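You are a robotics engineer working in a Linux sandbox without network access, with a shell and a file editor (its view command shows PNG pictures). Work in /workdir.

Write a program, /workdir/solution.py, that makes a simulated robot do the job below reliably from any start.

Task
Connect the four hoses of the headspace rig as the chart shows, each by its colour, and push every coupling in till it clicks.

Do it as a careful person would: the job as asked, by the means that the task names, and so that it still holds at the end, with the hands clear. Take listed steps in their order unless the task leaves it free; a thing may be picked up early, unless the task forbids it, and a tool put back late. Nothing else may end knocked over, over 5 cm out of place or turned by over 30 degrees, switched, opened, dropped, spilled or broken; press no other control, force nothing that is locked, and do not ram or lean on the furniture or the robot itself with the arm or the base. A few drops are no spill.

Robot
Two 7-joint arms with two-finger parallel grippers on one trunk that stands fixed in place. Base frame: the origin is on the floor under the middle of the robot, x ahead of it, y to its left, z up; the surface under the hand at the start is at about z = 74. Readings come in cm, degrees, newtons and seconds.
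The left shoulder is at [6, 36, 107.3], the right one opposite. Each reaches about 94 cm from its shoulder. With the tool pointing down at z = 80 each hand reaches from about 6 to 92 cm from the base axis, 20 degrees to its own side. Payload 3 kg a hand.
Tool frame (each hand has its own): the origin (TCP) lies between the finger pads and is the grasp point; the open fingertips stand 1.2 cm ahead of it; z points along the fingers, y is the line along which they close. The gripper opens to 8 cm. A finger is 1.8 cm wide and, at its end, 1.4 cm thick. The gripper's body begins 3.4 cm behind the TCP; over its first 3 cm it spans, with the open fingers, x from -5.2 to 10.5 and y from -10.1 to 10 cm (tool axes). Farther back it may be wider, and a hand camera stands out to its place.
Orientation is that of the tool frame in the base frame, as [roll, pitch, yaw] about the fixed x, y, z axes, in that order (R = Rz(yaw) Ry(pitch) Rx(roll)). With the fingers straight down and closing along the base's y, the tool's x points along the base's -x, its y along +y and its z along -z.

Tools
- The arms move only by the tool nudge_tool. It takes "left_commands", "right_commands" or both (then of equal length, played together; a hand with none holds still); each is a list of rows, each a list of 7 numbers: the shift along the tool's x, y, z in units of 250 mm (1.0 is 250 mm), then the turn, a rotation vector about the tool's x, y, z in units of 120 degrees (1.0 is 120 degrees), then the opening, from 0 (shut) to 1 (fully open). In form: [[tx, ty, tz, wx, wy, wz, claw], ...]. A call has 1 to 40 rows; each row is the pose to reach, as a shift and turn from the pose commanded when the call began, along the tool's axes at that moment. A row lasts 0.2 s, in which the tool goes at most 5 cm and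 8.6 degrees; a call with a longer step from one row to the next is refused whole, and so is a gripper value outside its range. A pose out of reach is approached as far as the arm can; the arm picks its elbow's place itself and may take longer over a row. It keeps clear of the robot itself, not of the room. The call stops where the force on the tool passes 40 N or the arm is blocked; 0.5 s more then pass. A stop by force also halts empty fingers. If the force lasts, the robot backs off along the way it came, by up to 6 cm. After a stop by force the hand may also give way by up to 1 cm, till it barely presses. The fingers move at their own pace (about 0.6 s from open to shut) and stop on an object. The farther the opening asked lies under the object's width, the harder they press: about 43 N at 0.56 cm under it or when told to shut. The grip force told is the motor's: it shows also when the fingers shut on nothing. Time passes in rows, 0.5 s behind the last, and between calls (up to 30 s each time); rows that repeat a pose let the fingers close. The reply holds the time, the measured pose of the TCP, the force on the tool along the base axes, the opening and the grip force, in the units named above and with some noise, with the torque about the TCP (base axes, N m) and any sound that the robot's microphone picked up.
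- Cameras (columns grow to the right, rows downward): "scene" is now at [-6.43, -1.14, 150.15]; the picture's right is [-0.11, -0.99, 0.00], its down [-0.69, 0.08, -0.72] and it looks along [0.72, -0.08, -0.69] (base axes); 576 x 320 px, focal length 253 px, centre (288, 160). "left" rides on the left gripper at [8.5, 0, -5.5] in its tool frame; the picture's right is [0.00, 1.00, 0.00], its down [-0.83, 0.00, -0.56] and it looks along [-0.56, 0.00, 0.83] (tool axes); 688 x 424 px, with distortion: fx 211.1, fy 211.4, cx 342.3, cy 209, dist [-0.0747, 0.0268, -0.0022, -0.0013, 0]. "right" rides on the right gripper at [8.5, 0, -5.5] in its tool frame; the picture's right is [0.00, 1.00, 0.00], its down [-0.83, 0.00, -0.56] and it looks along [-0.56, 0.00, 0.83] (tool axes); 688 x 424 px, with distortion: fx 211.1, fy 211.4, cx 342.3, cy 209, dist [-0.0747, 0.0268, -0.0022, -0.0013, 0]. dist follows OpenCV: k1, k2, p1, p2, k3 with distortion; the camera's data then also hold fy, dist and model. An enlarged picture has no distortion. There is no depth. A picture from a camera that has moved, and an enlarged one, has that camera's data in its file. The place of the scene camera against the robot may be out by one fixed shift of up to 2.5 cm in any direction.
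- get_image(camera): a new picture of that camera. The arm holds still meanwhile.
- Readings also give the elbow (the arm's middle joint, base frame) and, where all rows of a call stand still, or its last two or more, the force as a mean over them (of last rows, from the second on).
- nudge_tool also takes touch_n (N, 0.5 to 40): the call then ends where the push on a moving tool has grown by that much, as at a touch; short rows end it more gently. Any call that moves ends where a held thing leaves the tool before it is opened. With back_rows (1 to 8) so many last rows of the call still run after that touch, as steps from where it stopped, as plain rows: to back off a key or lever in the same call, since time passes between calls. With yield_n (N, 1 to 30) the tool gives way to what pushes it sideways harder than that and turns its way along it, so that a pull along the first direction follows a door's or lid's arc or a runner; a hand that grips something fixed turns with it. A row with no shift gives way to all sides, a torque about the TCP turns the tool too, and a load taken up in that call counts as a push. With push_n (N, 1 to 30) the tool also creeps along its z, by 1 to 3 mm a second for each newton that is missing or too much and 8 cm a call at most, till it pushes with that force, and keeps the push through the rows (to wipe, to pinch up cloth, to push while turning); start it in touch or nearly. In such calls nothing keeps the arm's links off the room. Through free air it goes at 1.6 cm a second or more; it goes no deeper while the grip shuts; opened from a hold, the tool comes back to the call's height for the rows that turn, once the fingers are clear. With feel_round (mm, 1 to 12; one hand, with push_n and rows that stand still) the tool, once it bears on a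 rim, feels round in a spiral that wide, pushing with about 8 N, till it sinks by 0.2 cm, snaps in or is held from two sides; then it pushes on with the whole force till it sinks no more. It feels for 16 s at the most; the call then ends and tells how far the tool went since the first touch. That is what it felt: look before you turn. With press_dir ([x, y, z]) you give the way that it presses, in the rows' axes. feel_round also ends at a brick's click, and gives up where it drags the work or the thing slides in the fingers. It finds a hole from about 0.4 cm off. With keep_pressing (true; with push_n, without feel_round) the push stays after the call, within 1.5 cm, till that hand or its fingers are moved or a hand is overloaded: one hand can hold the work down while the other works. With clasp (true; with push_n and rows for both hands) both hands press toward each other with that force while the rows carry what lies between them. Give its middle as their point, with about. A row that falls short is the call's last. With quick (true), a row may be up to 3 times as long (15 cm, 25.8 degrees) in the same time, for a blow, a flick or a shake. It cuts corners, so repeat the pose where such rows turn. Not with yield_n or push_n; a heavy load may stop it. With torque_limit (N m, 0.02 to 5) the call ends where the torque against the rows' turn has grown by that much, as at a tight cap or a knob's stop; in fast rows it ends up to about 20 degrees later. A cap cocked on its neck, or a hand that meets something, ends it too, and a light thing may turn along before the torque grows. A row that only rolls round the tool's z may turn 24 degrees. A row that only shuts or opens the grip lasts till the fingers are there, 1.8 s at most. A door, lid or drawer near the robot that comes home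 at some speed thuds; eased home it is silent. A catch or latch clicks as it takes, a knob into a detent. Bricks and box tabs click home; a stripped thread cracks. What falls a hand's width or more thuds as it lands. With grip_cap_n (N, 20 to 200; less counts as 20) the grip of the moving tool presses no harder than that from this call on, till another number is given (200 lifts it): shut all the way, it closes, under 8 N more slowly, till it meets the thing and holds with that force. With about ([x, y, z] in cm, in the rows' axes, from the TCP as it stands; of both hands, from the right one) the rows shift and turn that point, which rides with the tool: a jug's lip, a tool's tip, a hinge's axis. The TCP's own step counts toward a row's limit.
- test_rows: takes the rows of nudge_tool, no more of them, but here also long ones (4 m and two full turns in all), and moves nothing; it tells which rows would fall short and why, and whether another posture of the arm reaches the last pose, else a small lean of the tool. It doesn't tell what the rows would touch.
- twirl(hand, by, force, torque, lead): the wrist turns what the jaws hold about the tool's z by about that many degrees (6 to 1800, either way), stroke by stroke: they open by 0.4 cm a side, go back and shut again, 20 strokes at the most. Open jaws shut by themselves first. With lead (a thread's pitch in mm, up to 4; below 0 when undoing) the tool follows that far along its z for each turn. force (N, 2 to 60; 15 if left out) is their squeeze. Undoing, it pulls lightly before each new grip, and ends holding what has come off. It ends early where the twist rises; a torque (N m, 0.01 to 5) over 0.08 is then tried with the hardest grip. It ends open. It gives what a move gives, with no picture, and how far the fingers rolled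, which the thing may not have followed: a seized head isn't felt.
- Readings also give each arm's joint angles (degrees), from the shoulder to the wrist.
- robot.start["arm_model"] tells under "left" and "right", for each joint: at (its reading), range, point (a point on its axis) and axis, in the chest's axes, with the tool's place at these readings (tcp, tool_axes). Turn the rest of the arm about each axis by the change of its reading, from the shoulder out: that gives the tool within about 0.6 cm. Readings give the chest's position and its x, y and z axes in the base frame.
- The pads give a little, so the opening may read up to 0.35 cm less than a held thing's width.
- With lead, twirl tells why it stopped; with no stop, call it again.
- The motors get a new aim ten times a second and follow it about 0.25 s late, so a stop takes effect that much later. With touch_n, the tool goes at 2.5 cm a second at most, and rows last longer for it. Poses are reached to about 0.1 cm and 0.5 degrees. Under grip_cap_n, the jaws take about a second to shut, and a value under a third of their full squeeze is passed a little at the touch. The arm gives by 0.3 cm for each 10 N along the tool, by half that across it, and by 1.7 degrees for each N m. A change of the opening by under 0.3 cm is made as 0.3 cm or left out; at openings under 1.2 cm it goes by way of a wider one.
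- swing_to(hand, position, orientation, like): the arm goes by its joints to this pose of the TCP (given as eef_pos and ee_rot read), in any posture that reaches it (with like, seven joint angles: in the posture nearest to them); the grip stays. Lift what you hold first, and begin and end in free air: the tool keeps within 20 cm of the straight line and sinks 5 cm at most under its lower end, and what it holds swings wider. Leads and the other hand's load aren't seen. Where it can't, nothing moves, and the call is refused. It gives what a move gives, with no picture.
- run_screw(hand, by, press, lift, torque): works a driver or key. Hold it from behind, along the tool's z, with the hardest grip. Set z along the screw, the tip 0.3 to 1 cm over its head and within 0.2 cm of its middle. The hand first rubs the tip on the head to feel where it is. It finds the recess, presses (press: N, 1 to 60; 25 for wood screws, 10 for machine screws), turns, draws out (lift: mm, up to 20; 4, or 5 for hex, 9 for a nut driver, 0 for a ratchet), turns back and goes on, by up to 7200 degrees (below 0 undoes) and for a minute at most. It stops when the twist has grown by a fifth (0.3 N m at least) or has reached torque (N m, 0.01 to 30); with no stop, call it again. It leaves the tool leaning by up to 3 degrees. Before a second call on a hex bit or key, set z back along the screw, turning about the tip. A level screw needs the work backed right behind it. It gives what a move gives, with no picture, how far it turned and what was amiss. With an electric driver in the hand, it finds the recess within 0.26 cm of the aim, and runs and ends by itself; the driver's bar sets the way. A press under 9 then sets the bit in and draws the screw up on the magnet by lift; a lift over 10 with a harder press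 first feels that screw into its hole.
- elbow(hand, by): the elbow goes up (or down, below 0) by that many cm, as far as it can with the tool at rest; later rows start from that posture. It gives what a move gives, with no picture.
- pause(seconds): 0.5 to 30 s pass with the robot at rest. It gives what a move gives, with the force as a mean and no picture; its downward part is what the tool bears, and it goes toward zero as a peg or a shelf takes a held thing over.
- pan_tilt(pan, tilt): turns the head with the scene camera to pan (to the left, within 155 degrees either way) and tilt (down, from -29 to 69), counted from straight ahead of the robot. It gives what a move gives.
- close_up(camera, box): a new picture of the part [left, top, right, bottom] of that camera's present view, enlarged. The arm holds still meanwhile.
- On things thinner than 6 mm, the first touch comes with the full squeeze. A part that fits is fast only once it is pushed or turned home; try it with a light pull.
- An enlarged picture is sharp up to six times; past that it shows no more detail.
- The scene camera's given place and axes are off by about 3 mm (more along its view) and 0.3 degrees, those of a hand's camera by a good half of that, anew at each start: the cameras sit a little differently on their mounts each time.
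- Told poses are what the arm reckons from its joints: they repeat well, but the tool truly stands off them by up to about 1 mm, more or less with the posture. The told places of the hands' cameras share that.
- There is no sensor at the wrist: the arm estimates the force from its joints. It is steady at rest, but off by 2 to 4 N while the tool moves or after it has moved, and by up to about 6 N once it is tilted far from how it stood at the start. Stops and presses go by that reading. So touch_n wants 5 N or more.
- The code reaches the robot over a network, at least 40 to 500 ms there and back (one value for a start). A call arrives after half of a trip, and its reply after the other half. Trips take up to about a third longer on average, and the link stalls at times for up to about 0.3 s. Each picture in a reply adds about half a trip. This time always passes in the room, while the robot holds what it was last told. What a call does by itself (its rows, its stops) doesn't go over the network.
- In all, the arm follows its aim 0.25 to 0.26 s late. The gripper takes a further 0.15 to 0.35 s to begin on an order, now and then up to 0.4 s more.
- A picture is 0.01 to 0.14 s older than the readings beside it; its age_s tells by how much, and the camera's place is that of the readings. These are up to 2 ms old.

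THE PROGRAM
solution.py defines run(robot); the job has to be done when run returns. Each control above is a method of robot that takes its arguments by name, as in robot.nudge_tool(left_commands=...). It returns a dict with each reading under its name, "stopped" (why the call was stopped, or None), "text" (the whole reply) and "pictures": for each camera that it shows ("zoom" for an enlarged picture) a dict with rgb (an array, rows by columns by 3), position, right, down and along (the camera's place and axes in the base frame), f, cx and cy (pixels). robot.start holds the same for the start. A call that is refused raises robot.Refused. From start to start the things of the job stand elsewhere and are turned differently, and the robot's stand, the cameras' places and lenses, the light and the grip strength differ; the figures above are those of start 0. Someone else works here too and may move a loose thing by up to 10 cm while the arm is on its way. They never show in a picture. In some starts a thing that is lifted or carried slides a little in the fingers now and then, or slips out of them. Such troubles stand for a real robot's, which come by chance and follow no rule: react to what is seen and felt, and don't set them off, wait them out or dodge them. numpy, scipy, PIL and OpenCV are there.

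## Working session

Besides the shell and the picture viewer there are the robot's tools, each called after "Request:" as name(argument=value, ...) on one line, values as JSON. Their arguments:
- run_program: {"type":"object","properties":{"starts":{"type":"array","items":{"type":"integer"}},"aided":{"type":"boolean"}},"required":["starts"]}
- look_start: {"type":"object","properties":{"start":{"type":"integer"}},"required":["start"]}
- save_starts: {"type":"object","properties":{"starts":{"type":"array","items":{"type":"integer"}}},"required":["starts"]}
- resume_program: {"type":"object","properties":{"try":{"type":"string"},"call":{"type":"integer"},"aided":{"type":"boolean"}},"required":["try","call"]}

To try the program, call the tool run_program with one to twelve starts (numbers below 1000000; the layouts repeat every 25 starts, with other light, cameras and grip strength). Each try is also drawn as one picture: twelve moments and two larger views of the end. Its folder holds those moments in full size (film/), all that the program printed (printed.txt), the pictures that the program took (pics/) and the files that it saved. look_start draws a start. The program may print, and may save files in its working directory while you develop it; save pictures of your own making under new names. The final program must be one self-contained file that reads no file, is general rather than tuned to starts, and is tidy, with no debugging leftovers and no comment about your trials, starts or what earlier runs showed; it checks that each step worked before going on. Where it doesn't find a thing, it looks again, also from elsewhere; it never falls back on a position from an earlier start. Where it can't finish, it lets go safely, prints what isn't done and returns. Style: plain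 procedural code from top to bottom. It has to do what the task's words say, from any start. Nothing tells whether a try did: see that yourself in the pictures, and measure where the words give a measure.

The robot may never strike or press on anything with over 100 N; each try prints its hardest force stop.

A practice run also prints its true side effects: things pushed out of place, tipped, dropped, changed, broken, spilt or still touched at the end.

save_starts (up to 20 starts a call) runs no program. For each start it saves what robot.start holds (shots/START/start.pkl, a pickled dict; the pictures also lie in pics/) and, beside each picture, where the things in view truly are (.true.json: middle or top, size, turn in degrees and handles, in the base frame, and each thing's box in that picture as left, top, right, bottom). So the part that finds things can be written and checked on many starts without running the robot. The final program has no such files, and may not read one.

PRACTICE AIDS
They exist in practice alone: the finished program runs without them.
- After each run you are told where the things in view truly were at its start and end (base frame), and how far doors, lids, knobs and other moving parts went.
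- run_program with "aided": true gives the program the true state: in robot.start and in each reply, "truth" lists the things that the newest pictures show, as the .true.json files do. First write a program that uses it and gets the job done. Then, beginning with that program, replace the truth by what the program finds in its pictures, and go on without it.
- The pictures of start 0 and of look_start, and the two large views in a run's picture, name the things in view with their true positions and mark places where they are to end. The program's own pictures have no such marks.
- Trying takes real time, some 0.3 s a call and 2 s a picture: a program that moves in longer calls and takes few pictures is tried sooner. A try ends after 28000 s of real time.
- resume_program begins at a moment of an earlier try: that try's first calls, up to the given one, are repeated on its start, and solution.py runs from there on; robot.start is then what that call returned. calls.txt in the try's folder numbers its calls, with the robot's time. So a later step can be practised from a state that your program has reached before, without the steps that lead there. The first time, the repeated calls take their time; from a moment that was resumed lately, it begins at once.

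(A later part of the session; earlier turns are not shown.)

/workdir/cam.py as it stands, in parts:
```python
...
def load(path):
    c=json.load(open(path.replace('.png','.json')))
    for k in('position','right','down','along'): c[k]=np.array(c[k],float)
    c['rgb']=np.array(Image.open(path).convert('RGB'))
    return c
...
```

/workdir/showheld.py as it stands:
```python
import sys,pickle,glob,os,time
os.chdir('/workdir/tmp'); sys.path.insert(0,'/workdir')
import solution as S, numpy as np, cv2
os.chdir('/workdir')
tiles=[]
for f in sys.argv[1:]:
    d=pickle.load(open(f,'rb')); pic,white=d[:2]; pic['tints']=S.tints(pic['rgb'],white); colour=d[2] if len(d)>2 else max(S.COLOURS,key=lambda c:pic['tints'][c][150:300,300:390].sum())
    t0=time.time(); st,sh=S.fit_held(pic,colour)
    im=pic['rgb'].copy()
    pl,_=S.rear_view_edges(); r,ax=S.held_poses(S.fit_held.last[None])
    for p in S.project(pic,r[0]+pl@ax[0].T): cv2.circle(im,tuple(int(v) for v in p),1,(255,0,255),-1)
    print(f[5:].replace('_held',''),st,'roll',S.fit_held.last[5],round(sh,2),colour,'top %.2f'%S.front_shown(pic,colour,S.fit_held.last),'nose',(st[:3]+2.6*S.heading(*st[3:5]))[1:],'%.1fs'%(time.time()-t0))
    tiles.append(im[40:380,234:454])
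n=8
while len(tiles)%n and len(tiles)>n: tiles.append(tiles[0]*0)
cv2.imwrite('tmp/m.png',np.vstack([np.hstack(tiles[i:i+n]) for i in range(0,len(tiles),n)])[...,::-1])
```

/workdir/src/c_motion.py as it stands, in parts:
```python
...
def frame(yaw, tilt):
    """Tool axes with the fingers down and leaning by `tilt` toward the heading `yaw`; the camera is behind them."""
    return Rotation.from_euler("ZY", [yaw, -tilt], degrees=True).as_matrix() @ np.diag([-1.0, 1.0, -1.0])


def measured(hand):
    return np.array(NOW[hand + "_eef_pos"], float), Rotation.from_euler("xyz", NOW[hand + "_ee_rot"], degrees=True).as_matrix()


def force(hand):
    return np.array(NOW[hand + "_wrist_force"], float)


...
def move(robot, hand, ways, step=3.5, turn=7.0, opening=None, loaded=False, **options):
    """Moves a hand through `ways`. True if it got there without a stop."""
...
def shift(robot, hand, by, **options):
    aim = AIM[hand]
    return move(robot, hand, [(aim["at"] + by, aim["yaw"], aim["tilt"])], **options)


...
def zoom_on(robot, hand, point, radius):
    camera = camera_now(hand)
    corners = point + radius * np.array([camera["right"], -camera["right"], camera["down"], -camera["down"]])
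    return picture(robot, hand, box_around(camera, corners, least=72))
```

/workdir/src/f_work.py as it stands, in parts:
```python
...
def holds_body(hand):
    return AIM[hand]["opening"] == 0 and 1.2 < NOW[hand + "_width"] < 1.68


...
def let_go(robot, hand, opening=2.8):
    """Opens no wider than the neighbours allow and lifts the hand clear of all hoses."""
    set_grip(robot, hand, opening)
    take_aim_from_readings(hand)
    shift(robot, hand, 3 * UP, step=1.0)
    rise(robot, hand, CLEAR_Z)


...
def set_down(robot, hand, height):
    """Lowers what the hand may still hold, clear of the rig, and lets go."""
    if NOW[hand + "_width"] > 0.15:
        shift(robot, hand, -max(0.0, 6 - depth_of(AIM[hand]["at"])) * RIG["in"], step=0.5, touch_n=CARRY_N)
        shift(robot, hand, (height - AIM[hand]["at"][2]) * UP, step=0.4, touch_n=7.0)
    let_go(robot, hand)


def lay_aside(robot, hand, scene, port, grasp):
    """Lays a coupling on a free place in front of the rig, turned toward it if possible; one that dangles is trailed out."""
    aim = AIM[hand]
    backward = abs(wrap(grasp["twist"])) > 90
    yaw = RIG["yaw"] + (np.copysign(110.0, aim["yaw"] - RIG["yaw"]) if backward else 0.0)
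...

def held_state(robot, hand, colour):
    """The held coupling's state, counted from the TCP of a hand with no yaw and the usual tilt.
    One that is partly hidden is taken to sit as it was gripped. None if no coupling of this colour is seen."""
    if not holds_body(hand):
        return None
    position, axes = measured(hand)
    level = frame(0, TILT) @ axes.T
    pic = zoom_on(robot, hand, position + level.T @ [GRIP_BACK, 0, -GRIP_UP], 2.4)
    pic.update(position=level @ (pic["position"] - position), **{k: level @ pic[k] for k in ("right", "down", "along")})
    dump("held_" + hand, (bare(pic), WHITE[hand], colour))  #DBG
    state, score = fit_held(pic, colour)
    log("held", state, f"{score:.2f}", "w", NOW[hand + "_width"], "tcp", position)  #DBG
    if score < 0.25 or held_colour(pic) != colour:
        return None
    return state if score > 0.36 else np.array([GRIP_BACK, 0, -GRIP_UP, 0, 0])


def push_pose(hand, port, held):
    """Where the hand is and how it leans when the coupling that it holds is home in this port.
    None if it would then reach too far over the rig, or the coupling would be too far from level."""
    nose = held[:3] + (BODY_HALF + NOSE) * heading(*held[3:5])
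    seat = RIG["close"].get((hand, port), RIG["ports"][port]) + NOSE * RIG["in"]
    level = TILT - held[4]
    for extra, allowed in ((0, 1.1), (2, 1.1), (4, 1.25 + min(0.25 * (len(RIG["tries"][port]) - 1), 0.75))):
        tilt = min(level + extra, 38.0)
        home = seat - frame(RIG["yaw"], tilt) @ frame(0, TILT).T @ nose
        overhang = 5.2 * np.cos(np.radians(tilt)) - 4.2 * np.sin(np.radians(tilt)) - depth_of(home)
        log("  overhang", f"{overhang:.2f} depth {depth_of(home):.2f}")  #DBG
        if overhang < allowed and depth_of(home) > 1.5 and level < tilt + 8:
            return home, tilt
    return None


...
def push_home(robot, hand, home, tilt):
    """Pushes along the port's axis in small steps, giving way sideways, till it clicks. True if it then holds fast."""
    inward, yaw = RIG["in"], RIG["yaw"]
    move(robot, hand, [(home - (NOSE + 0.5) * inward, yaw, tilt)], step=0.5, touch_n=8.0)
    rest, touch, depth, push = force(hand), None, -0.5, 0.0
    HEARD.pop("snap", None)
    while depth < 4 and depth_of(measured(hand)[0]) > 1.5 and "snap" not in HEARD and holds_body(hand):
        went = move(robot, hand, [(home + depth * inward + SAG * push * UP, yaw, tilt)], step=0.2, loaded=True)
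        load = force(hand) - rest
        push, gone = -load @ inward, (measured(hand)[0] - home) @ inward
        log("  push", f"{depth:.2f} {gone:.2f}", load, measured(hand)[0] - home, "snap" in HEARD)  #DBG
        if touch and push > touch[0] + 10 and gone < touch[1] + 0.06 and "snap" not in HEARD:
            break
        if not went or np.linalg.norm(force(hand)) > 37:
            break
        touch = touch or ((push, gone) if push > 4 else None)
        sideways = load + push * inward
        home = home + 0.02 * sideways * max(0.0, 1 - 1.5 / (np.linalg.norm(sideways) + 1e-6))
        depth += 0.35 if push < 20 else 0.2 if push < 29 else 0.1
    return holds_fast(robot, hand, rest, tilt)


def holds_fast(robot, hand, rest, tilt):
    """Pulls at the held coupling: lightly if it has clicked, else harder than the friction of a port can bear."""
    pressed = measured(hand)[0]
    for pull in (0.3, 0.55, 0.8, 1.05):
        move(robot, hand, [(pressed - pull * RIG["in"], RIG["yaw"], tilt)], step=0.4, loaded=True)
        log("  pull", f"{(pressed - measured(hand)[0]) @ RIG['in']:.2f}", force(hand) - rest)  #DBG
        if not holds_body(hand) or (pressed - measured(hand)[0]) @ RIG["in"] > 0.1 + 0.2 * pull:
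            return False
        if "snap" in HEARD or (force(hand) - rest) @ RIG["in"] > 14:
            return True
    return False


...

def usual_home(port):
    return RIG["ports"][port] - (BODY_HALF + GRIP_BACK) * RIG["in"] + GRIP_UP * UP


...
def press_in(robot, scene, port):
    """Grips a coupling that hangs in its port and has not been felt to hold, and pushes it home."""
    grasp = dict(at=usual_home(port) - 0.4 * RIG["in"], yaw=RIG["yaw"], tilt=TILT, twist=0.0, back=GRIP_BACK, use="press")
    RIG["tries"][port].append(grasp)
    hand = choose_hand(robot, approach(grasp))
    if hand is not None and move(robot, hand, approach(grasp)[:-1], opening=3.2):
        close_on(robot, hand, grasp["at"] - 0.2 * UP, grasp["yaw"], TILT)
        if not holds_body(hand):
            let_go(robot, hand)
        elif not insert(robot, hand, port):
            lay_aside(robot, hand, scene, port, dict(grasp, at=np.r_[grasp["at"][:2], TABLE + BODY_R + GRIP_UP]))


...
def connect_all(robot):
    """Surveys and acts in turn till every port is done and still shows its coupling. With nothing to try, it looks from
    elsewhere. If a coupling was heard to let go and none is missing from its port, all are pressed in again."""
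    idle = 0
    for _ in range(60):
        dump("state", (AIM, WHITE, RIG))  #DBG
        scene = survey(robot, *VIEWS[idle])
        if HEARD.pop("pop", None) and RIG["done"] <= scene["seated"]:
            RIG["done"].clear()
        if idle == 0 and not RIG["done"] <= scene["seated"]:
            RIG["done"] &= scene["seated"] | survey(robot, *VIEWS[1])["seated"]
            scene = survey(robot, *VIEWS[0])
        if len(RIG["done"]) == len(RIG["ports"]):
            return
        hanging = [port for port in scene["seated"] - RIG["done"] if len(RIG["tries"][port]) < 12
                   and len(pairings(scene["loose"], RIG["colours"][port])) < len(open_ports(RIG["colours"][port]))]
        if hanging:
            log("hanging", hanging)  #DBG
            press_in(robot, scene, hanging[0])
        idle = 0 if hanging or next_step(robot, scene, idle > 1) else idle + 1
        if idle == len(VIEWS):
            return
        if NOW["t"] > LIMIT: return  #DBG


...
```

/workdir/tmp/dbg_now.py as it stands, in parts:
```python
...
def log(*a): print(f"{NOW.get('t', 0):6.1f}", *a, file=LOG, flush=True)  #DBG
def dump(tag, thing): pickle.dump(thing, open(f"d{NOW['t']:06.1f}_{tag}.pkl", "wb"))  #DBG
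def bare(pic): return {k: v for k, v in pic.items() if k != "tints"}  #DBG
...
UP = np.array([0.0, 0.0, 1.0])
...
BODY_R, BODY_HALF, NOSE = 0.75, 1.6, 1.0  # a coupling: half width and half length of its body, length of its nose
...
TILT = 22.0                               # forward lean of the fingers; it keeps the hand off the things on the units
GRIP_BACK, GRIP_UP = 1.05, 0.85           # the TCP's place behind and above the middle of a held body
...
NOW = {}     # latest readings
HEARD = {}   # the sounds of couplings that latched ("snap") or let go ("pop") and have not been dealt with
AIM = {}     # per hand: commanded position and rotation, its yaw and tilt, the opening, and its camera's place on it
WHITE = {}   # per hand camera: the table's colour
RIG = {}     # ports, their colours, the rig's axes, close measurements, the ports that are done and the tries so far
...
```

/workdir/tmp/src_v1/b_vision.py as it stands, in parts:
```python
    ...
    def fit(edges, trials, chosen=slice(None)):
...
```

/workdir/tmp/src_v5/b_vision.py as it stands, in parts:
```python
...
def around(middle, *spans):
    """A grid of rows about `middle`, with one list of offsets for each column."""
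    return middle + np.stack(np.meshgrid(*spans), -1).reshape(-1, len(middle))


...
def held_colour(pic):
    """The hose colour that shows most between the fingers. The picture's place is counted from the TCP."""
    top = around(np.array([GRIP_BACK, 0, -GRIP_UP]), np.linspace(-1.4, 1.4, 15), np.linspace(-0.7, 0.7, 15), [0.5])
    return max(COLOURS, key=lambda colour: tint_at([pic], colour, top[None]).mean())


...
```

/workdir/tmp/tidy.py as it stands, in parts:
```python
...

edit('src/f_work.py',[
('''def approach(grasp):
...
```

```bash
cd /workdir && cat src/b_vision.py
```

```text
# ---------------------------------------------------------------- pictures

def unit(v):
    return np.asarray(v, float) / np.linalg.norm(v, axis=-1, keepdims=True)


def heading(yaw, pitch=0.0):
    yaw, pitch = np.radians([yaw, pitch])
    return np.array([np.cos(yaw) * np.cos(pitch), np.sin(yaw) * np.cos(pitch), np.sin(pitch)])


def yaw_of(v):
    return np.degrees(np.arctan2(v[1], v[0]))


def lens(pic):
    matrix = np.array([[pic["f"], 0, pic["cx"]], [0, pic.get("fy", pic["f"]), pic["cy"]], [0, 0, 1.0]])
    dist = np.zeros(5) if pic.get("dist") is None else np.array(pic["dist"], float)
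    return matrix, dist, np.array([pic["right"], pic["down"], pic["along"]], float)


def rays(pic, pixels):
    matrix, dist, axes = lens(pic)
    flat = cv2.undistortPoints(np.asarray(pixels, float).reshape(-1, 1, 2), matrix, dist)[:, 0]
    return unit(np.c_[flat, np.ones(len(flat))] @ axes)


def project(pic, points):
    matrix, (k1, k2, p1, p2, k3), axes = lens(pic)
    local = (np.asarray(points, float) - pic["position"]) @ axes.T
    depth = np.maximum(local[..., 2], 1e-3)
    x, y = local[..., 0] / depth, local[..., 1] / depth
    r2 = np.minimum(x * x + y * y, 9.0)
    gain = 1 + r2 * (k1 + r2 * (k2 + r2 * k3))
    u = x * gain + 2 * p1 * x * y + p2 * (r2 + 2 * x * x)
    v = y * gain + 2 * p2 * x * y + p1 * (r2 + 2 * y * y)
    return np.stack([matrix[0, 0] * u + matrix[0, 2], matrix[1, 1] * v + matrix[1, 2]], -1)


def sample(image, pixels, border=0):
    pixels = np.clip(pixels, -1e4, 1e4).astype(np.float32)
    return cv2.remap(image, pixels[..., 0], pixels[..., 1], cv2.INTER_LINEAR, borderValue=border)


def find_rings(pic):
    """Ports in a picture (grey discs with a dark middle), placed in space by their known size."""
    grey = cv2.GaussianBlur(cv2.cvtColor(pic["rgb"], cv2.COLOR_RGB2GRAY).astype(np.float32), (0, 0), 0.8)
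    turn = np.linspace(0, 2 * np.pi, 32, endpoint=False)
    circle = np.c_[np.cos(turn), np.sin(turn)]
    seen, found = [], []
    for level in np.geomspace(215, 30, 26):
        contours = cv2.findContours((grey < level).astype(np.uint8), cv2.RETR_LIST, cv2.CHAIN_APPROX_NONE)[0]
        for contour in contours:
            if not 24 <= len(contour) <= 600:
                continue
            middle, sides, angle = cv2.fitEllipse(contour)
            if min(sides) < 6 or min(sides) < 0.25 * max(sides) or any(np.hypot(*(m - middle)) < 4 for m in seen):
                continue
            c, s = np.cos(np.radians(angle)), np.sin(np.radians(angle))
            shape = np.diag(sides) @ [[c, s], [-s, c]] / 2
            radii = np.linalg.norm((contour[:, 0] - middle) @ np.linalg.inv(shape), axis=1)
            if radii.std() > 0.07:
                continue
            scales = np.linspace(0, 1.35, 55)
            spokes = sample(grey, middle + scales[:, None, None] * (circle @ shape))
            hole, ring, face = spokes[:7].mean(), np.median(spokes[24:31]), np.median(spokes[50:])
            if hole >= 0.78 * ring or ring >= 0.85 * face or spokes[24:31].std() > 0.17 * ring:
                continue
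            edge = 24.0 + np.clip(((ring + face) / 2 - spokes[24:]) / (0.3 * (face - ring)) + 0.5, 0, 1).sum(0) - 0.5
            rim = middle + (edge * scales[1])[:, None] * (circle @ shape)
            rim = rim[np.abs(edge - np.median(edge)) < 4]
            if len(rim) < 24:
                continue
            seen.append(np.array(middle))
            found.append(ring_place(pic, rim))
    return found


def ring_place(pic, rim):
    """The ray to the middle of a port's disc, and its place on that ray as its size in the picture tells."""
    cone = rays(pic, rim)
    axis = unit(cone.mean(0))
    across = unit(np.cross(UP, axis))
    basis = np.array([across, np.cross(axis, across)])
    flat = 1000 * (cone @ basis.T) / (cone @ axis)[:, None]
    middle, sides, _ = cv2.fitEllipse(flat.astype(np.float32))
    ray = unit(axis + np.array(middle) @ basis / 1000)
    return {"from": np.array(pic["position"], float), "ray": ray, "at": pic["position"] + ray * 2000 * RING_R / max(sides)}


def meeting(a, b):
    """Where the rays to two rings come closest, and by how much they miss each other."""
    gap = b["from"] - a["from"]
    s, t = np.linalg.lstsq(np.c_[a["ray"], -b["ray"]], gap, rcond=None)[0]
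    p, q = a["from"] + s * a["ray"], b["from"] + t * b["ray"]
    return (p + q) / 2, np.linalg.norm(p - q)


def fit_rig(rings):
    """The row of ports from rings seen from several places, ordered from the robot's left to its right."""
    points = []
    for i, a in enumerate(rings):
        for b in rings[:i]:
            if a["ray"] @ b["ray"] < 0.95:
                point, miss = meeting(a, b)
                sizes_agree = all(np.linalg.norm(point - r["at"]) < 0.07 * np.linalg.norm(point - r["from"]) for r in (a, b))
                if miss < 0.8 and sizes_agree:
                    points.append(point)
    if len(points) < 4:
        return None
    points = np.array(points)
    points = points[np.abs(points[:, 2] - np.median(points[:, 2])) < 0.6]
    if len(points) < 4 or np.ptp(points[:, 1]) < 15:
        return None
    origin = np.median(points, axis=0)
    row = np.array([r["at"] for r in rings if abs(r["at"][2] - origin[2]) < 1.2])
    slope = least_squares(lambda v: v[0] * row[:, 1] + v[1] - row[:, 0], [0, origin[0]], loss="cauchy", f_scale=0.4).x[0]
    inward = unit([1, -slope, 0])
    side = np.cross(UP, inward)
    origin = origin + inward * np.median((points - origin) @ inward)
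    groups = []
    for ring in rings:
        reach = (origin - ring["from"]) @ inward / (ring["ray"] @ inward)
        point = ring["from"] + reach * ring["ray"]
        if abs(point[2] - origin[2]) < 0.7 and np.linalg.norm(point - ring["at"]) < 0.12 * reach:
            near = [g for g in groups if abs(g[0][0] - (point - origin) @ side) < 2]
            if not near:
                groups.append([])
            (near or groups)[-1].append(((point - origin) @ side, reach ** -4))
    places = sorted((np.average(np.array(g)[:, 0], weights=np.array(g)[:, 1]) for g in groups), reverse=True)
    return {"ports": np.array([origin + s * side for s in places]), "in": inward, "side": side}


def tints(rgb, white):
    """How strongly each pixel shows each hose colour, with `white` taken as neutral; 0.5 is the edge."""
    hsv = cv2.cvtColor(cv2.GaussianBlur(rgb.astype(np.float32), (0, 0), 0.6) / np.float32(white), cv2.COLOR_RGB2HSV)
    lit = np.clip((rgb.max(axis=2) - 22.0) / 20, 0, 1)
    out = {}
    for colour, (hue, spread, strength) in HUES.items():
        off = np.abs((hsv[..., 0] - hue + 180) % 360 - 180)
        vivid = np.clip((hsv[..., 1] - strength) / strength + 0.5, 0, 1)
        out[colour] = (vivid * np.clip((spread - off) / 8 + 0.5, 0, 1) * lit).astype(np.float32)
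    return out


def table_colour(pic, ports, inward):
    spots = ports[:, None] - np.arange(4.0, 24.0)[:, None] * inward
    spots[..., 2] = TABLE
    shades = sample(pic["rgb"], project(pic, spots)).reshape(-1, 3)
    return np.median(shades[shades.min(axis=1) > 0], axis=0)


def body_corners(state):
    """Corners of a coupling's eight-sided body; state is its middle, then its yaw and pitch."""
    axis = heading(*state[3:5])
    across = unit(np.cross(UP, axis))
    turn = np.radians(np.arange(22.5, 360, 45))[:, None]
    ring = (np.cos(turn) * across + np.sin(turn) * np.cross(axis, across)) / np.cos(np.pi / 8)
    return np.concatenate([state[:3] + axis * end * (BODY_HALF - 0.12 + cut) + ring * (BODY_R - cut)
                           for end in (-1, 1) for cut in (0, 0.12)])


def body_outline(pic, state, count=64):
    """Evenly spread pixels on the outline of a coupling's body, with their outward normals."""
    hull = cv2.convexHull(project(pic, body_corners(state)).astype(np.float32))[:, 0].astype(float)
    edges = np.roll(hull, -1, axis=0) - hull
    lengths = np.linalg.norm(edges, axis=1) + 1e-9
    ends = np.cumsum(lengths)
    along = (np.arange(count) + 0.5) / count * ends[-1]
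    k = np.searchsorted(ends, along)
    points = hull[k] + edges[k] * (1 - (ends[k] - along) / lengths[k])[:, None]
    normals = edges[k][:, ::-1] * [1, -1] / lengths[k][:, None]
    return points, normals * np.sign(np.sum(normals * (points - hull.mean(0)), axis=1))[:, None]


def fit_body(pics, colour, guess, slack):
    """Moves the body's outline onto the colour's edges. Gives the state and the share of the outline that fits."""
    guess = np.array(guess, float)
    state, share = guess.copy(), 0.0
    for search in (0.7, 0.45, 0.25, 0.2):
        marks = []
        for pic in pics:
            scale = pic["f"] / max((state[:3] - pic["position"]) @ pic["along"], 1.0)
            points, normals = body_outline(pic, state)
            steps = np.linspace(-search, search, 41)
            lines = sample(pic["tints"][colour], points[:, None] + scale * steps[:, None] * normals[:, None], np.nan)
            drop = (lines[:, :-1] >= 0.5) & (lines[:, 1:] < 0.5)
            k = np.argmin(np.where(drop, np.abs(steps[:-1] + steps[1:]), 9), axis=1)
            i = np.flatnonzero(drop.any(axis=1))
            high, low = lines[i, k[i]], lines[i, k[i] + 1]
            offset = steps[k[i]] + (steps[1] - steps[0]) * (high - 0.5) / (high - low)
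            marks.append((pic, normals[i], np.sum(normals[i] * points[i], axis=1) + scale * offset, scale))

        def gaps(s):
            corners = body_corners(s)
            return np.concatenate([((normals @ project(pic, corners).T).max(axis=1) - reach) / scale
                                   for pic, normals, reach, scale in marks])

        def cost(s):
            g = gaps(s) / (0.25 * search)
            return np.r_[np.sign(g) * np.sqrt(np.log1p(g * g)), (s - guess) / slack]

        if sum(len(m[1]) for m in marks) < 12:
            return guess, 0.0
        state = least_squares(cost, state, x_scale=[1, 1, 1, 30, 30], max_nfev=12).x
        share = np.sum(np.abs(gaps(state)) < 0.13) / (64 * len(pics))
    return state, share


def rear_view_edges():
    """Edges of a coupling as seen from behind: places (ahead of the rear face, aside, up) and outward normals."""
    places, normals = [], []
    for ahead, radius, sides, spans in ((0.19, 0.765, 8, ((-62, 62), (118, 242))), (0.0, 0.617, 8, ((-62, 62), (130, 230))),
                                        (0.0, 0.467, 360, ((-130, 130),)), (-0.95, 0.34, 360, ((-130, 130),)),
                                        (-0.95, 0.268, 360, ((-110, 110),)), (3.01, 0.765, 8, ((-60, 60),))):
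        turn = np.radians(np.concatenate([np.linspace(a, b, int((b - a) * (radius + 0.3) / 8)) for a, b in spans]))
        face = np.round(turn * sides / (2 * np.pi)) * 2 * np.pi / sides
        reach = radius / np.cos(turn - face)
        places.append(np.c_[np.full(len(turn), ahead), reach * np.sin(turn), reach * np.cos(turn)])
        normals.append(np.c_[0 * face, np.sin(face), np.cos(face)])
    return np.concatenate(places), np.concatenate(normals)


def edge_strength(rgb, blur):
    shade = cv2.GaussianBlur(np.log(rgb.astype(np.float32) + 12), (0, 0), blur)
    du, dv = (cv2.Sobel(shade, cv2.CV_32F, k, 1 - k) * blur / 8 for k in (1, 0))
    return np.dstack([(du * du).sum(2), (du * dv).sum(2), (dv * dv).sum(2)])


def thin_edges(rgb, blur):
    """The crests of a picture's edges, weak and strong alike, each as the cosine and sine of twice its normal's angle."""
    uu, uv, vv = np.moveaxis(edge_strength(rgb, blur), -1, 0)
    size, twice = np.sqrt(np.hypot(uu - vv, 2 * uv)), np.arctan2(2 * uv, uu - vv)
    pixels, step = np.dstack(np.indices(size.shape)[::-1]), np.dstack([np.cos(twice / 2), np.sin(twice / 2)])
    crest = (size >= sample(size, pixels + step)) & (size > sample(size, pixels - step))
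    weight = crest * size ** 2 / (size ** 2 + (3 * np.median(size)) ** 2)
    return (np.dstack([np.cos(twice), np.sin(twice)]) * weight[..., None]).astype(np.float32)


def held_poses(trials):
    """Middles of the rear face and axes for rows of (ahead, aside, height of the line of sight, yaw, pitch, roll)."""
    rears = np.c_[trials[:, :2], trials[:, 2] - 0.28 * trials[:, 0]]
    return rears, Rotation.from_euler("ZYX", trials[:, 3:] * [1, -1, 1], degrees=True).as_matrix()


def held_scores(pic, edges, trials, places, normals):
    """How well the picture's edges run along those of the coupling that face the camera, for each trial pose."""
    rears, axes = held_poses(trials)
    points, outward = rears[:, None] + places @ axes.transpose(0, 2, 1), normals @ axes.transpose(0, 2, 1)
    shown = (places[:, 0] < 1) | (np.sum(outward * (pic["position"] - points), axis=2) > 0.3)
    nu, nv = np.moveaxis(unit(outward @ np.c_[pic["right"], pic["down"]]), -1, 0)
    cosine, sine = np.moveaxis(sample(edges, project(pic, points)), -1, 0)
    return np.where(shown, np.clip(cosine * (nu * nu - nv * nv) + 2 * sine * nu * nv, 0, 1), 0.65).mean(axis=1)


def around(middle, *spans):
    """A grid of rows about `middle`, with one list of offsets for each column."""
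    return middle + np.stack(np.meshgrid(*spans), -1).reshape(-1, len(middle))


def front_shown(pic, colour, trial):
    """How surely the front of the body shows its colour in a trial pose; a highlight may hide a part of it."""
    rears, axes = held_poses(trial[None])
    top = around(np.array([2.2, 0, 0.55]), np.linspace(-0.4, 0.4, 5), np.linspace(-0.5, 0.5, 11), [0])
    return min(1.0, 4 * (tint_at([pic], colour, (rears + top @ axes[0].T)[None]) > 0.1).mean())


def held_colour(pic):
    """The hose colour that shows most between the fingers. The picture's place is counted from the TCP."""
    top = around(np.array([GRIP_BACK, 0, -GRIP_UP]), np.linspace(-1.4, 1.4, 15), np.linspace(-0.7, 0.7, 15), [0.5])
    return max(COLOURS, key=lambda colour: tint_at([pic], colour, top[None]).mean())


def fit_held(pic, colour):
    """State of the coupling between the fingers, and how well its edges fit. The picture's place is counted from the TCP."""
    places, normals = rear_view_edges()
    crests = thin_edges(pic["rgb"], 1.5)
    coarse, fine = (2.5 * blur * cv2.GaussianBlur(crests, (0, 0), blur) for blur in (3.5, 1.8))
    trials = around(np.array([GRIP_BACK - BODY_HALF, 0, -1.0, 0, 0, 0]),
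                    [-1.2, -0.6, 0, 0.6, 1.2], np.linspace(-0.3, 0.3, 11), np.linspace(-1.2, 1.2, 49), [0], [0], [0])
    face = np.abs(places[:, 0]) < 0.5
    scores = held_scores(pic, coarse, trials, places[face], normals[face])
    results = []
    for _ in range(3):
        start = trials[np.argmax(scores)]
        scores[(np.abs(trials[:, 2] - start[2]) < 0.08) & (np.abs(trials[:, 0] - start[0]) < 0.9)] = 0
        for pitches in (np.arange(-36, -16, 2.0), np.arange(-16, -7, 1.5), np.arange(-7, 37, 1.5)):
            near = around(start, [-0.3, 0, 0.3], [-0.03, 0, 0.03], [-0.04, 0, 0.04], [-4, 0, 4], pitches, [0])
            best = near[np.argmax(held_scores(pic, coarse, near, places, normals))]
            for size in (1, 1, 1, 1, 0.5, 0.5, 0.25):
                near = around(best, *np.outer([0.25, 0.02, 0.02, 1.5, 1.2, 4.0], size * np.array([-1, 0, 1])))
                found = held_scores(pic, fine, near, places, normals)
                best = near[np.argmax(found)]
            slid = abs(best[0] + BODY_HALF - GRIP_BACK)
            doubt = 0.001 * np.abs(best[3:5]).sum() + 0.02 * slid + 0.03 * slid ** 2
            results.append((found.max() - doubt - 0.15 * (1 - front_shown(pic, colour, best)), best))
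    score, best = max(results, key=lambda r: r[0])
    fit_held.last = best  #DBG
    return np.r_[held_poses(best[None])[0][0] + BODY_HALF * heading(*best[3:5]), best[3:5]], score


def in_view(pic, point, margin=12):
    u, v = project(pic, point)
    rows, columns = pic["rgb"].shape[:2]
    return margin < u < columns - margin and margin < v < rows - margin


def tint_at(pics, colour, points):
    return np.max([sample(pic["tints"][colour], project(pic, points)) for pic in pics], axis=0)


def tail_score(pics, colour, state):
    """How much hose leaves the body at its rear."""
    axis = heading(*state[3:5])
    back, aside = np.meshgrid(np.linspace(2.8, 4.4, 9), np.linspace(-0.2, 0.2, 15), indexing="ij")
    fan = state[:3] - back[..., None] * axis + (aside * (back - 1.5))[..., None] * unit(np.cross(UP, axis))
    hose = (tint_at(pics, colour, fan).max(axis=1) > 0.4).mean()
    ferrule = state[:3] - np.linspace(2.15, 2.4, 4)[None, :, None] * axis
    return hose - 0.5 * (tint_at(pics, colour, ferrule) > 0.5).mean()


def disc(radius):
    return cv2.getStructuringElement(cv2.MORPH_ELLIPSE, (2 * int(round(radius / CELL)) + 1,) * 2)


def opened(mask, radius):
    return cv2.morphologyEx(mask, cv2.MORPH_OPEN, disc(radius))


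def closed(mask, radius):
    return cv2.morphologyEx(mask, cv2.MORPH_CLOSE, disc(radius))


def without_specks(mask):
    return cv2.morphologyEx(mask.astype(np.uint8), cv2.MORPH_OPEN, np.ones((3, 3), np.uint8))


def fit_on_map(pic, colour, guess):
    """Fits a body that lies on the table; one that fits better in the air is given where it shows against the table."""
    state, share = fit_body([pic], colour, guess, [1.5, 1.5, 0.03, 60, 1])
    if 0.3 < share < 0.7:
        nearer = np.r_[state[:3] + 2.5 * unit(pic["position"] - state[:3]), state[3:]]
        raised, better = fit_body([pic], colour, nearer, [1.0, 1.0, 1.0, 60, 10])
        if better - 0.15 > share:
            ray = raised[:3] - pic["position"]
            return np.r_[pic["position"] + ray * (state[2] - pic["position"][2]) / ray[2], raised[3], 0], better - 0.15
    return state, share


def find_couplings(pics, table, colour):
    """Couplings of one colour on a map of the table, fitted to the pictures that the map was made from."""
    grid = table["grid"]
    mask = table["masks"][colour].astype(np.uint8)
    mask |= closed(mask, 0.6) & table["coloured"]
    depth = cv2.distanceTransform(mask, cv2.DIST_L2, 5) * CELL
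    count, labels = cv2.connectedComponents((depth > 0.55).astype(np.uint8))
    found = []
    for label in range(1, count):
        spots = grid[labels == label]
        if not 25 < len(spots) < 900:
            continue
        parts = [spots]
        if len(spots) > 330:
            long = (spots - spots.mean(0)) @ np.linalg.svd(spots - spots.mean(0), full_matrices=False)[2][:2].T
            parts += [spots[s * long[:, k] > 0] for k in (0, 1) for s in (-1, 1)]
        for part in parts:
            middle = part.mean(0)
            axis = np.linalg.svd(part - middle, full_matrices=False)[2][0]
            views = [p for p in pics if in_view(p, middle, 25)][:1]
            if views:
                state, share = fit_on_map(views[0], colour, [*middle[:2], TABLE + BODY_R, yaw_of(axis), 0])
                other = state * [1, 1, 1, 1, -1] + [0, 0, 0, 180, 0]
                tails = [tail_score(pics, colour, s) for s in (state, other)]
                state = state if tails[0] >= tails[1] else other
                state[3] = (state[3] + 180) % 360 - 180
                found.append({"colour": colour, "state": state, "share": share, "tail": max(tails),
                              "steep": unit(views[0]["position"] - middle)[2]})
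    kept = []
    for one in sorted(found, key=lambda c: -c["share"]):
        if one["share"] > 0.5 and all(np.linalg.norm(one["state"][:3] - c["state"][:3]) > 1.3 for c in kept):
            kept.append(one)
    return kept


def read_chart(pic):
    """The hose colour of each port, left to right, from the row of dots at the top of the chart's diagram."""
    rgb = cv2.GaussianBlur(pic["rgb"], (0, 0), 0.8)
    grey = rgb.min(axis=2)
    for share in (0.75, 0.65, 0.85, 0.55):
        bright = without_specks(grey > share * np.percentile(grey, 90))
        contours = cv2.findContours(bright, cv2.RETR_EXTERNAL, cv2.CHAIN_APPROX_SIMPLE)[0]
        for contour in sorted(contours, key=cv2.contourArea)[::-1][:3]:
            board = cv2.erode(cv2.fillConvexPoly(np.zeros_like(bright), cv2.convexHull(contour), 1), np.ones((9, 9), np.uint8))
            if board.sum() < 4000:
                continue
            width = cv2.boundingRect(contour)[2]
            shown = tints(pic["rgb"], np.median(rgb[(board & bright) > 0], axis=0))
            dots = []
            for colour in COLOURS:
                v, u = np.nonzero(without_specks((shown[colour] > 0.7) * board))
                for _ in range(2):
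                    if len(v):
                        dots.append((u[0], v[0], colour))
                        apart = np.abs(u - u[0]) > 0.05 * width
                        v, u = v[apart], u[apart]
            if len(dots) == 8:
                u, v, colours = zip(*sorted(dots))
                if np.abs(np.polyval(np.polyfit(u, v, 1), u) - v).max() < 0.02 * width and np.diff(u).min() > 0.04 * width:
                    return list(colours)
    return None
```

```bash
cd /workdir && python3 showheld.py runs/032_start152/d0637.9_held_right.pkl runs/032_start166/d0692.3_held_left.pkl runs/032_start166/d0702.3_held_left.pkl runs/032_start166/d0710.3_held_left.pkl runs/032_start166/d0719.9_held_left.pkl runs/032_start166/d0582.7_held_left.pkl; python3 - <<'E'
import glob
n=0
for f in sorted(glob.glob('/workdir/runs/0[123]*_start*/log.txt')):
    snap=False
    for l in open(f):
        if ' held ' in l: snap=False
        if 'heard' in l and 'snap' in l: snap=True
        if 'DONE' in l:
            n+=1
            if not snap: print(f,l.strip())
print(n)
E
```

```text
032_start152/d0637.9_right.pkl [ 1.51  0.15 -0.97  0.75  9.8 ] roll -20.0 0.54 green top 1.00 nose [ 0.18 -0.53] 1.1s
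032_start166/d0692.3_left.pkl [ 0.45  0.03  0.49 -2.12 -1.9 ] roll -2.0 0.49 green top 1.00 nose [-0.07  0.4 ] 1.0s
032_start166/d0702.3_left.pkl [ 1.65 -0.02  0.23 -2.62 -0.7 ] roll 3.0 0.37 green top 1.00 nose [-0.14  0.19] 0.9s
032_start166/d0710.3_left.pkl [ 0.51  0.02  0.64 -2.88  3.8 ] roll 0.0 0.45 green top 1.00 nose [-0.11  0.81] 1.0s
032_start166/d0719.9_left.pkl [ 0.45  0.02  0.61 -2.12  2.3 ] roll -1.0 0.42 green top 1.00 nose [-0.08  0.71] 1.0s
032_start166/d0582.7_left.pkl [ 1.2   0.09 -0.83  0.    1.4 ] roll 1.0 0.6 green top 1.00 nose [ 0.09 -0.77] 1.0s
/workdir/runs/018_start82/log.txt 367.9 DONE 4
/workdir/runs/032_start152/log.txt 677.7 DONE 3
/workdir/runs/032_start166/log.txt 743.1 DONE 3
475
```

View /workdir/tmp/m.png

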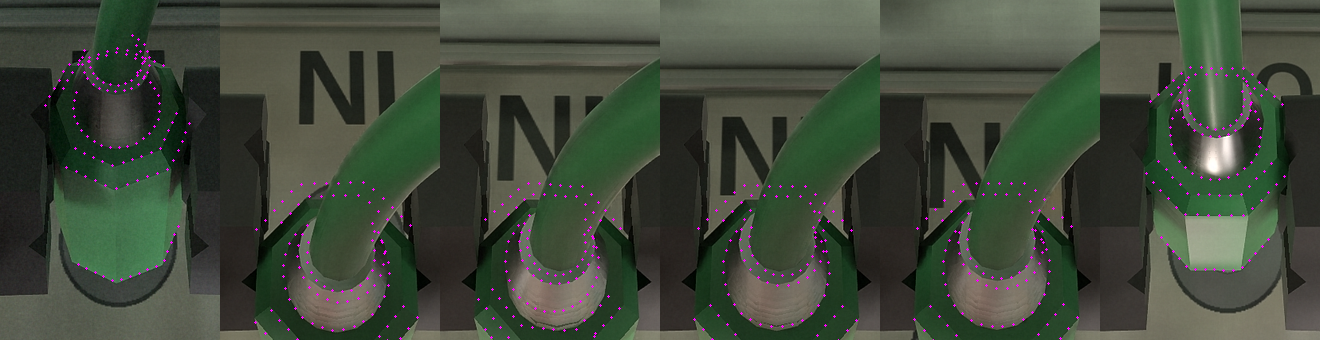

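```bash
cd /workdir && grep -B14 "367.9 DONE" runs/018_start82/log.txt | cut -c1-160; python3 - <<'E'
def sub(path, old, new):
    s=open(path).read()
    assert s.count(old)==1, (path, old, s.count(old))
    open(path,'w').write(s.replace(old,new))
s=open('src/f_work.py').read()
a=s.index('def held_state'); b=s.index('def push_pose')
s=s[:a]+'''def held_state(robot, hand, colour):
    """The held coupling's state, counted from the TCP of a hand with no yaw and the usual tilt.
    One that is partly hidden is taken to sit as it was gripped. None if no coupling of this colour is seen."""
    if not holds_body(hand):
        return None
    position, axes = measured(hand)
    level = frame(0, TILT) @ axes.T
    fits = []
    for height in (-GRIP_UP, 0.4):
        middle = np.array([GRIP_BACK, 0, height])
        pic = zoom_on(robot, hand, position + level.T @ middle, 2.4)
        pic.update(position=level @ (pic["position"] - position), **{k: level @ pic[k] for k in ("right", "down", "along")})
        dump(f"held{len(fits)}_" + hand, (bare(pic), WHITE[hand], colour, height))  #DBG
        state, score = fit_held(pic, colour, height)
        log("held", state, f"{score:.2f}", "w", NOW[hand + "_width"], "tcp", position)  #DBG
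        if score > 0.25 and held_colour(pic, middle) == colour:
            fits.append((score, state if score > 0.36 else np.array([GRIP_BACK, 0, -GRIP_UP, 0, 0])))
        if score > 0.45 and state[2] < -0.2:
            break
    return max(fits, key=lambda fit: fit[0])[1] if fits else None


'''+s[b:]
a=s.index('def holds_fast'); b=s.index('def usual_home')
s=s[:a]+'''def holds_fast(robot, hand, pull):
    """Draws the hand back by `pull`. True if the held coupling stays in its port; else the hand takes it right out."""
    start = measured(hand)[0]
    rest = force(hand)  #DBG
    move(robot, hand, [(start - pull * RIG["in"], RIG["yaw"], AIM[hand]["tilt"])], step=0.4, loaded=True)
    log("  pull", pull, f"{(start - measured(hand)[0]) @ RIG['in']:.2f}", rest, force(hand))  #DBG
    if holds_body(hand) and (start - measured(hand)[0]) @ RIG["in"] < 0.1 + 0.2 * pull:
        return True
    shift(robot, hand, -2.2 * RIG["in"], step=0.5, touch_n=15.0)
    HEARD.pop("pop", None)
    return False


def insert(robot, hand, port):
    """Pushes the held coupling into the port in front of it, aiming a little differently after each miss.
    True if it stays there. One that sticks without a click is not done: it is left for a fresh grip."""
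    for aside, above in ((0, 0), (0, 0), (0, 0.25), (0, -0.25), (0.25, 0), (-0.25, 0)):
        held = held_state(robot, hand, RIG["colours"][port])
        pose = None if held is None else push_pose(hand, port, held)
        if pose is None:
            return False
        clicked = push_home(robot, hand, pose[0] + aside * RIG["side"] + above * UP, pose[1])
        if holds_fast(robot, hand, 0.3):
            let_go(robot, hand)
            if clicked:
                RIG["done"].add(port)
            log("DONE" if clicked else "STUCK", port)  #DBG
            return True
    return False


'''+s[b:]
open('src/f_work.py','w').write(s)
sub('src/f_work.py','''giving way sideways, till it clicks. True if it then holds fast."""''','''giving way sideways. True if it clicks."""''')
sub('src/f_work.py','''    return holds_fast(robot, hand, rest, tilt)
''','''    return "snap" in HEARD
''')
sub('src/f_work.py','''    """Grips a coupling that hangs in its port and has not been felt to hold, and pushes it home."""''',
'''    """Grips a coupling that sits in its port and may not be latched. Unless it bears a firm pull, it is plugged anew."""''')
sub('src/f_work.py','''            let_go(robot, hand)
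        elif not insert(robot, hand, port):
''','''            let_go(robot, hand)
        elif holds_fast(robot, hand, 0.55):
            let_go(robot, hand)
            RIG["done"].add(port)
            log("FAST", port)  #DBG
        elif not insert(robot, hand, port):
''')
sub('src/f_work.py','''all are pressed in again."""''','''all are tested again."""''')
sub('src/b_vision.py','''def held_colour(pic):
    """The hose colour that shows most between the fingers. The picture's place is counted from the TCP."""
    top = around(np.array([GRIP_BACK, 0, -GRIP_UP]), ''','''def held_colour(pic, middle):
    """The hose colour that shows most between the fingers. The picture's place is counted from the TCP."""
    top = around(middle, ''')
sub('src/b_vision.py','''def fit_held(pic, colour):
    """State of the coupling between the fingers, and how well its edges fit. The picture's place is counted from the TCP."""''',
'''def fit_held(pic, colour, height):
    """State of the coupling between the fingers, sought around this height over the TCP, and how well its edges fit."""''')
sub('src/b_vision.py','''np.array([GRIP_BACK - BODY_HALF, 0, -1.0, 0, 0, 0])''','''np.array([GRIP_BACK - BODY_HALF, 0, height - 0.15, 0, 0, 0])''')
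E
sed -i 's/st,sh=S.fit_held(pic,colour)/st,sh=S.fit_held(pic,colour,float(os.environ.get("H",d[3] if len(d)>3 else -0.85)))/' showheld.py
./build.sh && H=0.4 python3 showheld.py runs/032_start166/d0692.3_held_left.pkl runs/032_start166/d0702.3_held_left.pkl runs/032_start166/d0710.3_held_left.pkl runs/032_start166/d0719.9_held_left.pkl runs/032_start166/d0582.7_held_left.pkl; grep -h " held " runs/0[23]*_start*/log.txt runs/019_start*/log.txt | sed 's/.*held \[\(.*\)\] \([0-9.]*\) w.*/\2 \1/' | sort -n | head -24; cat mkresume.py
```

```text
 348.1   overhang -1.10 depth 4.73
 352.0   push -0.50 -0.45 [-2.  -0.3  0.1] [-0.45 -0.01 -0.02] False
 353.0   push -0.15 -0.13 [-0.7 -0.1  0.5] [-0.13  0.    0.01] False
 354.0   push 0.20 0.21 [-2.5  0.5  0.4] [0.21 0.   0.03] False
 354.9   push 0.55 0.56 [-2.3  1.8  0.2] [0.56 0.02 0.01] False
 355.9   push 0.90 0.85 [-3.8  1.6  0.4] [ 0.85  0.04 -0.02] False
 356.8   push 1.25 1.09 [-6.3 -0.5 -2.8] [ 1.09 -0.03 -0.18] False
 357.8   push 1.60 1.19 [-13.8  -2.6  -1.2] [ 1.19 -0.   -0.14] False
 358.8   push 1.95 1.27 [-20.8  -2.4   0. ] [ 1.27  0.03 -0.13] False
 359.7   push 2.15 1.32 [-26.6  -3.3  -0.9] [ 1.32  0.05 -0.12] False
 360.7   push 2.35 1.35 [-29.4  -3.9  -0.3] [ 1.35  0.11 -0.1 ] False
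 361.4   push 2.45 1.36 [-33.1  -4.7   0.9] [ 1.36  0.15 -0.09] False
 362.2   push 2.55 1.37 [-34.   -2.9  -0.9] [ 1.37  0.22 -0.09] False
 363.6   pull 0.04 [ 5.1  0.2 -2.9]
 367.9 DONE 4
1411 solution.py
032_start166/d0692.3_left.pkl [ 1.11  0.08  0.64 -0.38  5.3 ] roll 1.0 0.48 green top 0.36 nose [0.07 0.88] 1.0s
032_start166/d0702.3_left.pkl [  1.27   0.25   0.17   5.5  -10.  ] roll 1.0 0.44 green top 1.00 nose [ 0.5  -0.29] 1.3s
032_start166/d0710.3_left.pkl [ 1.33  0.02  0.31 -3.62 -7.6 ] roll 1.0 0.43 green top 1.00 nose [-0.14 -0.04] 1.0s
032_start166/d0719.9_left.pkl [ 1.33  0.06  0.28 -0.38 -9.4 ] roll 1.0 0.44 green top 1.00 nose [ 0.05 -0.15] 0.9s
032_start166/d0582.7_left.pkl [ 1.19  0.09 -0.83  0.    1.4 ] roll 1.0 0.6 green top 1.00 nose [ 0.09 -0.76] 1.0s
0.19  0.21 -0.01 -0.01  3.62 -6.4 
0.25   1.12  -0.03  -1.59   4.   -20.  
0.37  1.65 -0.02  0.23 -2.62 -0.7 
0.38  0.82  0.09 -0.43 -0.38 35.  
0.41   1.03   0.15  -0.59   2.5  -19.3 
0.41  1.25  0.13 -0.85 -0.75  4.1 
0.41  1.39  0.16 -0.89 -0.38  4.7 
0.42  0.45  0.02  0.61 -2.12  2.3 
0.45  0.51  0.02  0.64 -2.88  3.8 
0.47  0.86  0.02 -0.98 -0.38  1.4 
0.48  0.57 -0.01 -0.53 -1.12 -6.1 
0.49  0.45  0.03  0.49 -2.12 -1.9 
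0.50  0.56  0.14 -1.25  0.38  3.8 
0.50  1.93  0.14 -1.38  0.    5.  
0.51  0.77 -0.02 -0.65  0.   17.  
0.51  1.81  0.08 -1.48  0.    2.6 
0.51  1.82  0.18 -0.85 -0.12  1.7 
0.52  0.81  0.12 -0.72  0.    2.3 
0.53  0.79  0.06 -0.3  -0.75 11.9 
0.53  1.25  0.14 -0.94  0.    1.1 
0.53  1.44  0.24 -1.64 -0.38  1.1 
0.53  1.56 -0.09 -0.86  0.38 -4.6 
0.54  1.5   0.05 -1.22 -0.75  2.9 
0.54  1.51  0.15 -0.97  0.75  9.8 
import sys,glob,pickle,os
d={float(os.path.basename(f)[1:7]):pickle.load(open(f,'rb')) for f in glob.glob(sys.argv[1]+'/d*_state.pkl')}
pickle.dump(d,open('/workdir/tmp/resume.pkl','wb'))
calls=[l.split() for l in open(sys.argv[1]+'/calls.txt') if l[0].isdigit()]
for t in sorted(d):
    c=[x[0] for x in calls if abs(float(x[1])-t)<0.06]
    print(t,c,sorted(d[t][2]['done']))
```

View /workdir/tmp/m.png

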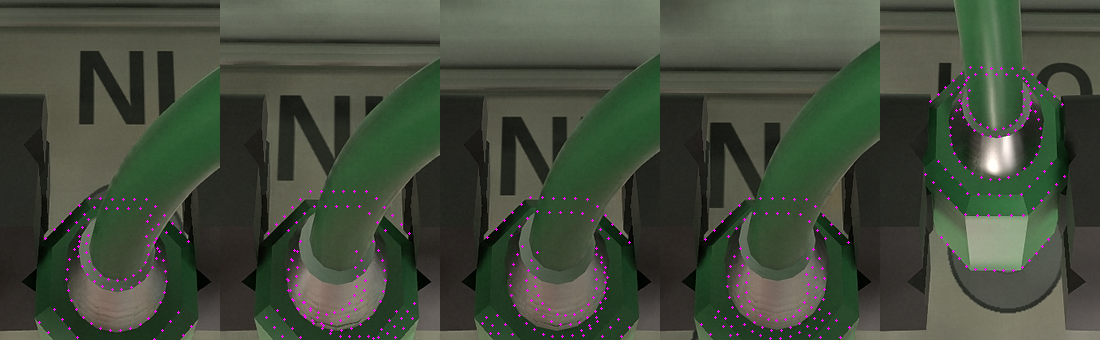

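```bash
cd /workdir && python3 mkresume.py runs/032_start152 | tail -4; cp tmp/resume.pkl tmp/r152.pkl; python3 mkresume.py runs/032_start166 | tail -4; cp tmp/resume.pkl tmp/r166.pkl; python3 - <<'E'
import pickle
for n in ('152','166'):
    d=pickle.load(open(f'/workdir/tmp/r{n}.pkl','rb'))
    for t in d: d[t][2]['done'].discard(3)
    pickle.dump(d,open(f'/workdir/tmp/r{n}.pkl','wb'))
E
cp tmp/r166.pkl tmp/resume.pkl
```

```text
529.1 ['255'] [0, 1, 2, 4, 5, 6, 7]
583.2 ['277'] [0, 1, 2, 4, 5, 6, 7]
593.0 ['285'] [0, 1, 2, 4, 5, 6, 7]
677.7 ['336'] [0, 1, 2, 3, 4, 5, 6, 7]
607.6 ['343', '344'] [0, 1, 2, 4, 5, 6, 7]
656.7 ['369'] [0, 1, 2, 4, 5, 6, 7]
661.1 ['371'] [0, 1, 2, 4, 5, 6, 7]
743.1 ['432'] [0, 1, 2, 3, 4, 5, 6, 7]
```

Request:
resume_program(try="032_start166", call=432, aided=true)

```text
start 166: the program ran to its end; ended at 793 s after 33 calls; force stops 0; side effects: none; picture: runs/033_start166/film.png
truly, at the start (base frame, cm): blue hose middle [57.5, -10.1, 74.6]; blue hose coupling middle [64.5, 1.2, 74.7], turned -54.0 degrees; blue hose coupling middle [69.4, -7.0, 74.8], turned -50.0 degrees; green hose middle [58.8, 30.2, 74.4]; green hose coupling middle [70.2, 36.2, 74.7], turned -85.0 degrees; green hose coupling middle [71.1, 26.2, 74.7], turned -85.0 degrees; yellow hose middle [56.3, 17.7, 74.4]; yellow hose coupling middle [69.1, 19.4, 74.7], turned -105.0 degrees; yellow hose coupling middle [66.4, 9.7, 74.7], turned -105.0 degrees; red hose middle [58.2, -21.6, 74.6]; red hose coupling middle [70.8, -20.2, 74.7], turned -106.0 degrees; red hose coupling middle [68.3, -29.7, 74.7], turned -105.0 degrees
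truly, at the end (base frame, cm): blue hose middle [63.7, 24.6, 76.7]; blue hose coupling middle [74.4, 35.2, 78.2], turned -88.0 degrees; blue hose coupling middle [74.3, 20.0, 78.1], turned -90.0 degrees; green hose middle [64.1, 18.3, 77.3]; green hose coupling middle [74.4, 8.3, 78.2], turned -88.0 degrees; green hose coupling middle [74.3, 29.6, 78.2], turned -87.0 degrees; yellow hose middle [63.5, -8.0, 76.5]; yellow hose coupling middle [74.3, 2.7, 78.2], turned -90.0 degrees; yellow hose coupling middle [74.3, -18.7, 78.2], turned -90.0 degrees; red hose middle [63.1, -15.8, 76.1]; red hose coupling middle [74.4, -9.0, 78.2], turned -90.0 degrees; red hose coupling middle [74.4, -24.3, 78.2], turned -91.0 degrees; gold shoulder plate middle [52.0, -55.5, 74.6], turned -90.0 degrees; leather sleeve middle [55.0, -47.5, 75.8], turned -90.0 degrees; blue neck insert middle [61.0, -55.5, 74.7], turned -90.0 degrees; square flacon middle [65.0, -46.5, 78.5], turned -90.0 degrees
{0, 1, 2, 3, 4, 5, 6, 7} [1, 2, 1, 3, 1, 2, 3, 1]
```

```bash
cd /workdir && cut -c1-200 $(ls -d runs/*_start166 | tail -1)/log.txt; cp tmp/r152.pkl tmp/resume.pkl
```

```text
 747.8   seats left [0.89 0.85 1.   1.   1.   1.   1.   1.  ]
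 747.8   seats right [0.85 0.78 0.93 1.   0.93 0.93 1.   1.  ]
 747.8 survey  under ['gb', 'bg', 'ry'] seated {0, 1, 2, 3, 4, 5, 6, 7}
 747.8 hanging [3]
 759.7 grip 1.4 [72.61  8.16 78.97] [ 0.6  2.1 -1.2]
 760.7   pull 0.55 0.61 [ 0.6  2.1 -1.2] [ 0.5  0.5 -0.9]
 762.3 held [ 1.16  0.07 -0.91  0.    4.1 ] 0.62 w 1.38 tcp [69.89  8.23 78.95]
 762.3   overhang 1.20 depth 2.46
 762.3   overhang 0.97 depth 2.49
 766.4   push -0.50 -0.74 [-6.4  2.8  1.6] [-0.74 -0.01  0.04] False
 767.4   push -0.15 -0.59 [-11.9   2.2   3.6] [-0.59 -0.03  0.03] False
 768.4   push 0.20 -0.48 [-17.5   3.    3.7] [-0.48 -0.08 -0.01] False
 769.3   push 0.55 -0.17 [-18.2   3.    1.5] [-0.17 -0.13 -0.04] False
 770.3 ['heard: snap']
 770.3   push 0.90 -0.03 [-24.    1.4   2.8] [-0.03 -0.13 -0.06] True
 771.6   pull 0.3 0.02 [-25.2   0.8   1.4] [ 7.7 -1.2 -3.8]
 782.5 DONE 3
 787.4   seats left [0.89 0.89 1.   0.96 1.   1.   1.   1.  ]
 787.4   seats right [0.89 0.78 0.93 0.89 0.96 0.93 1.   1.  ]
 787.4 survey  under ['gb', 'bg', 'ry'] seated {0, 1, 2, 3, 4, 5, 6, 7}
```

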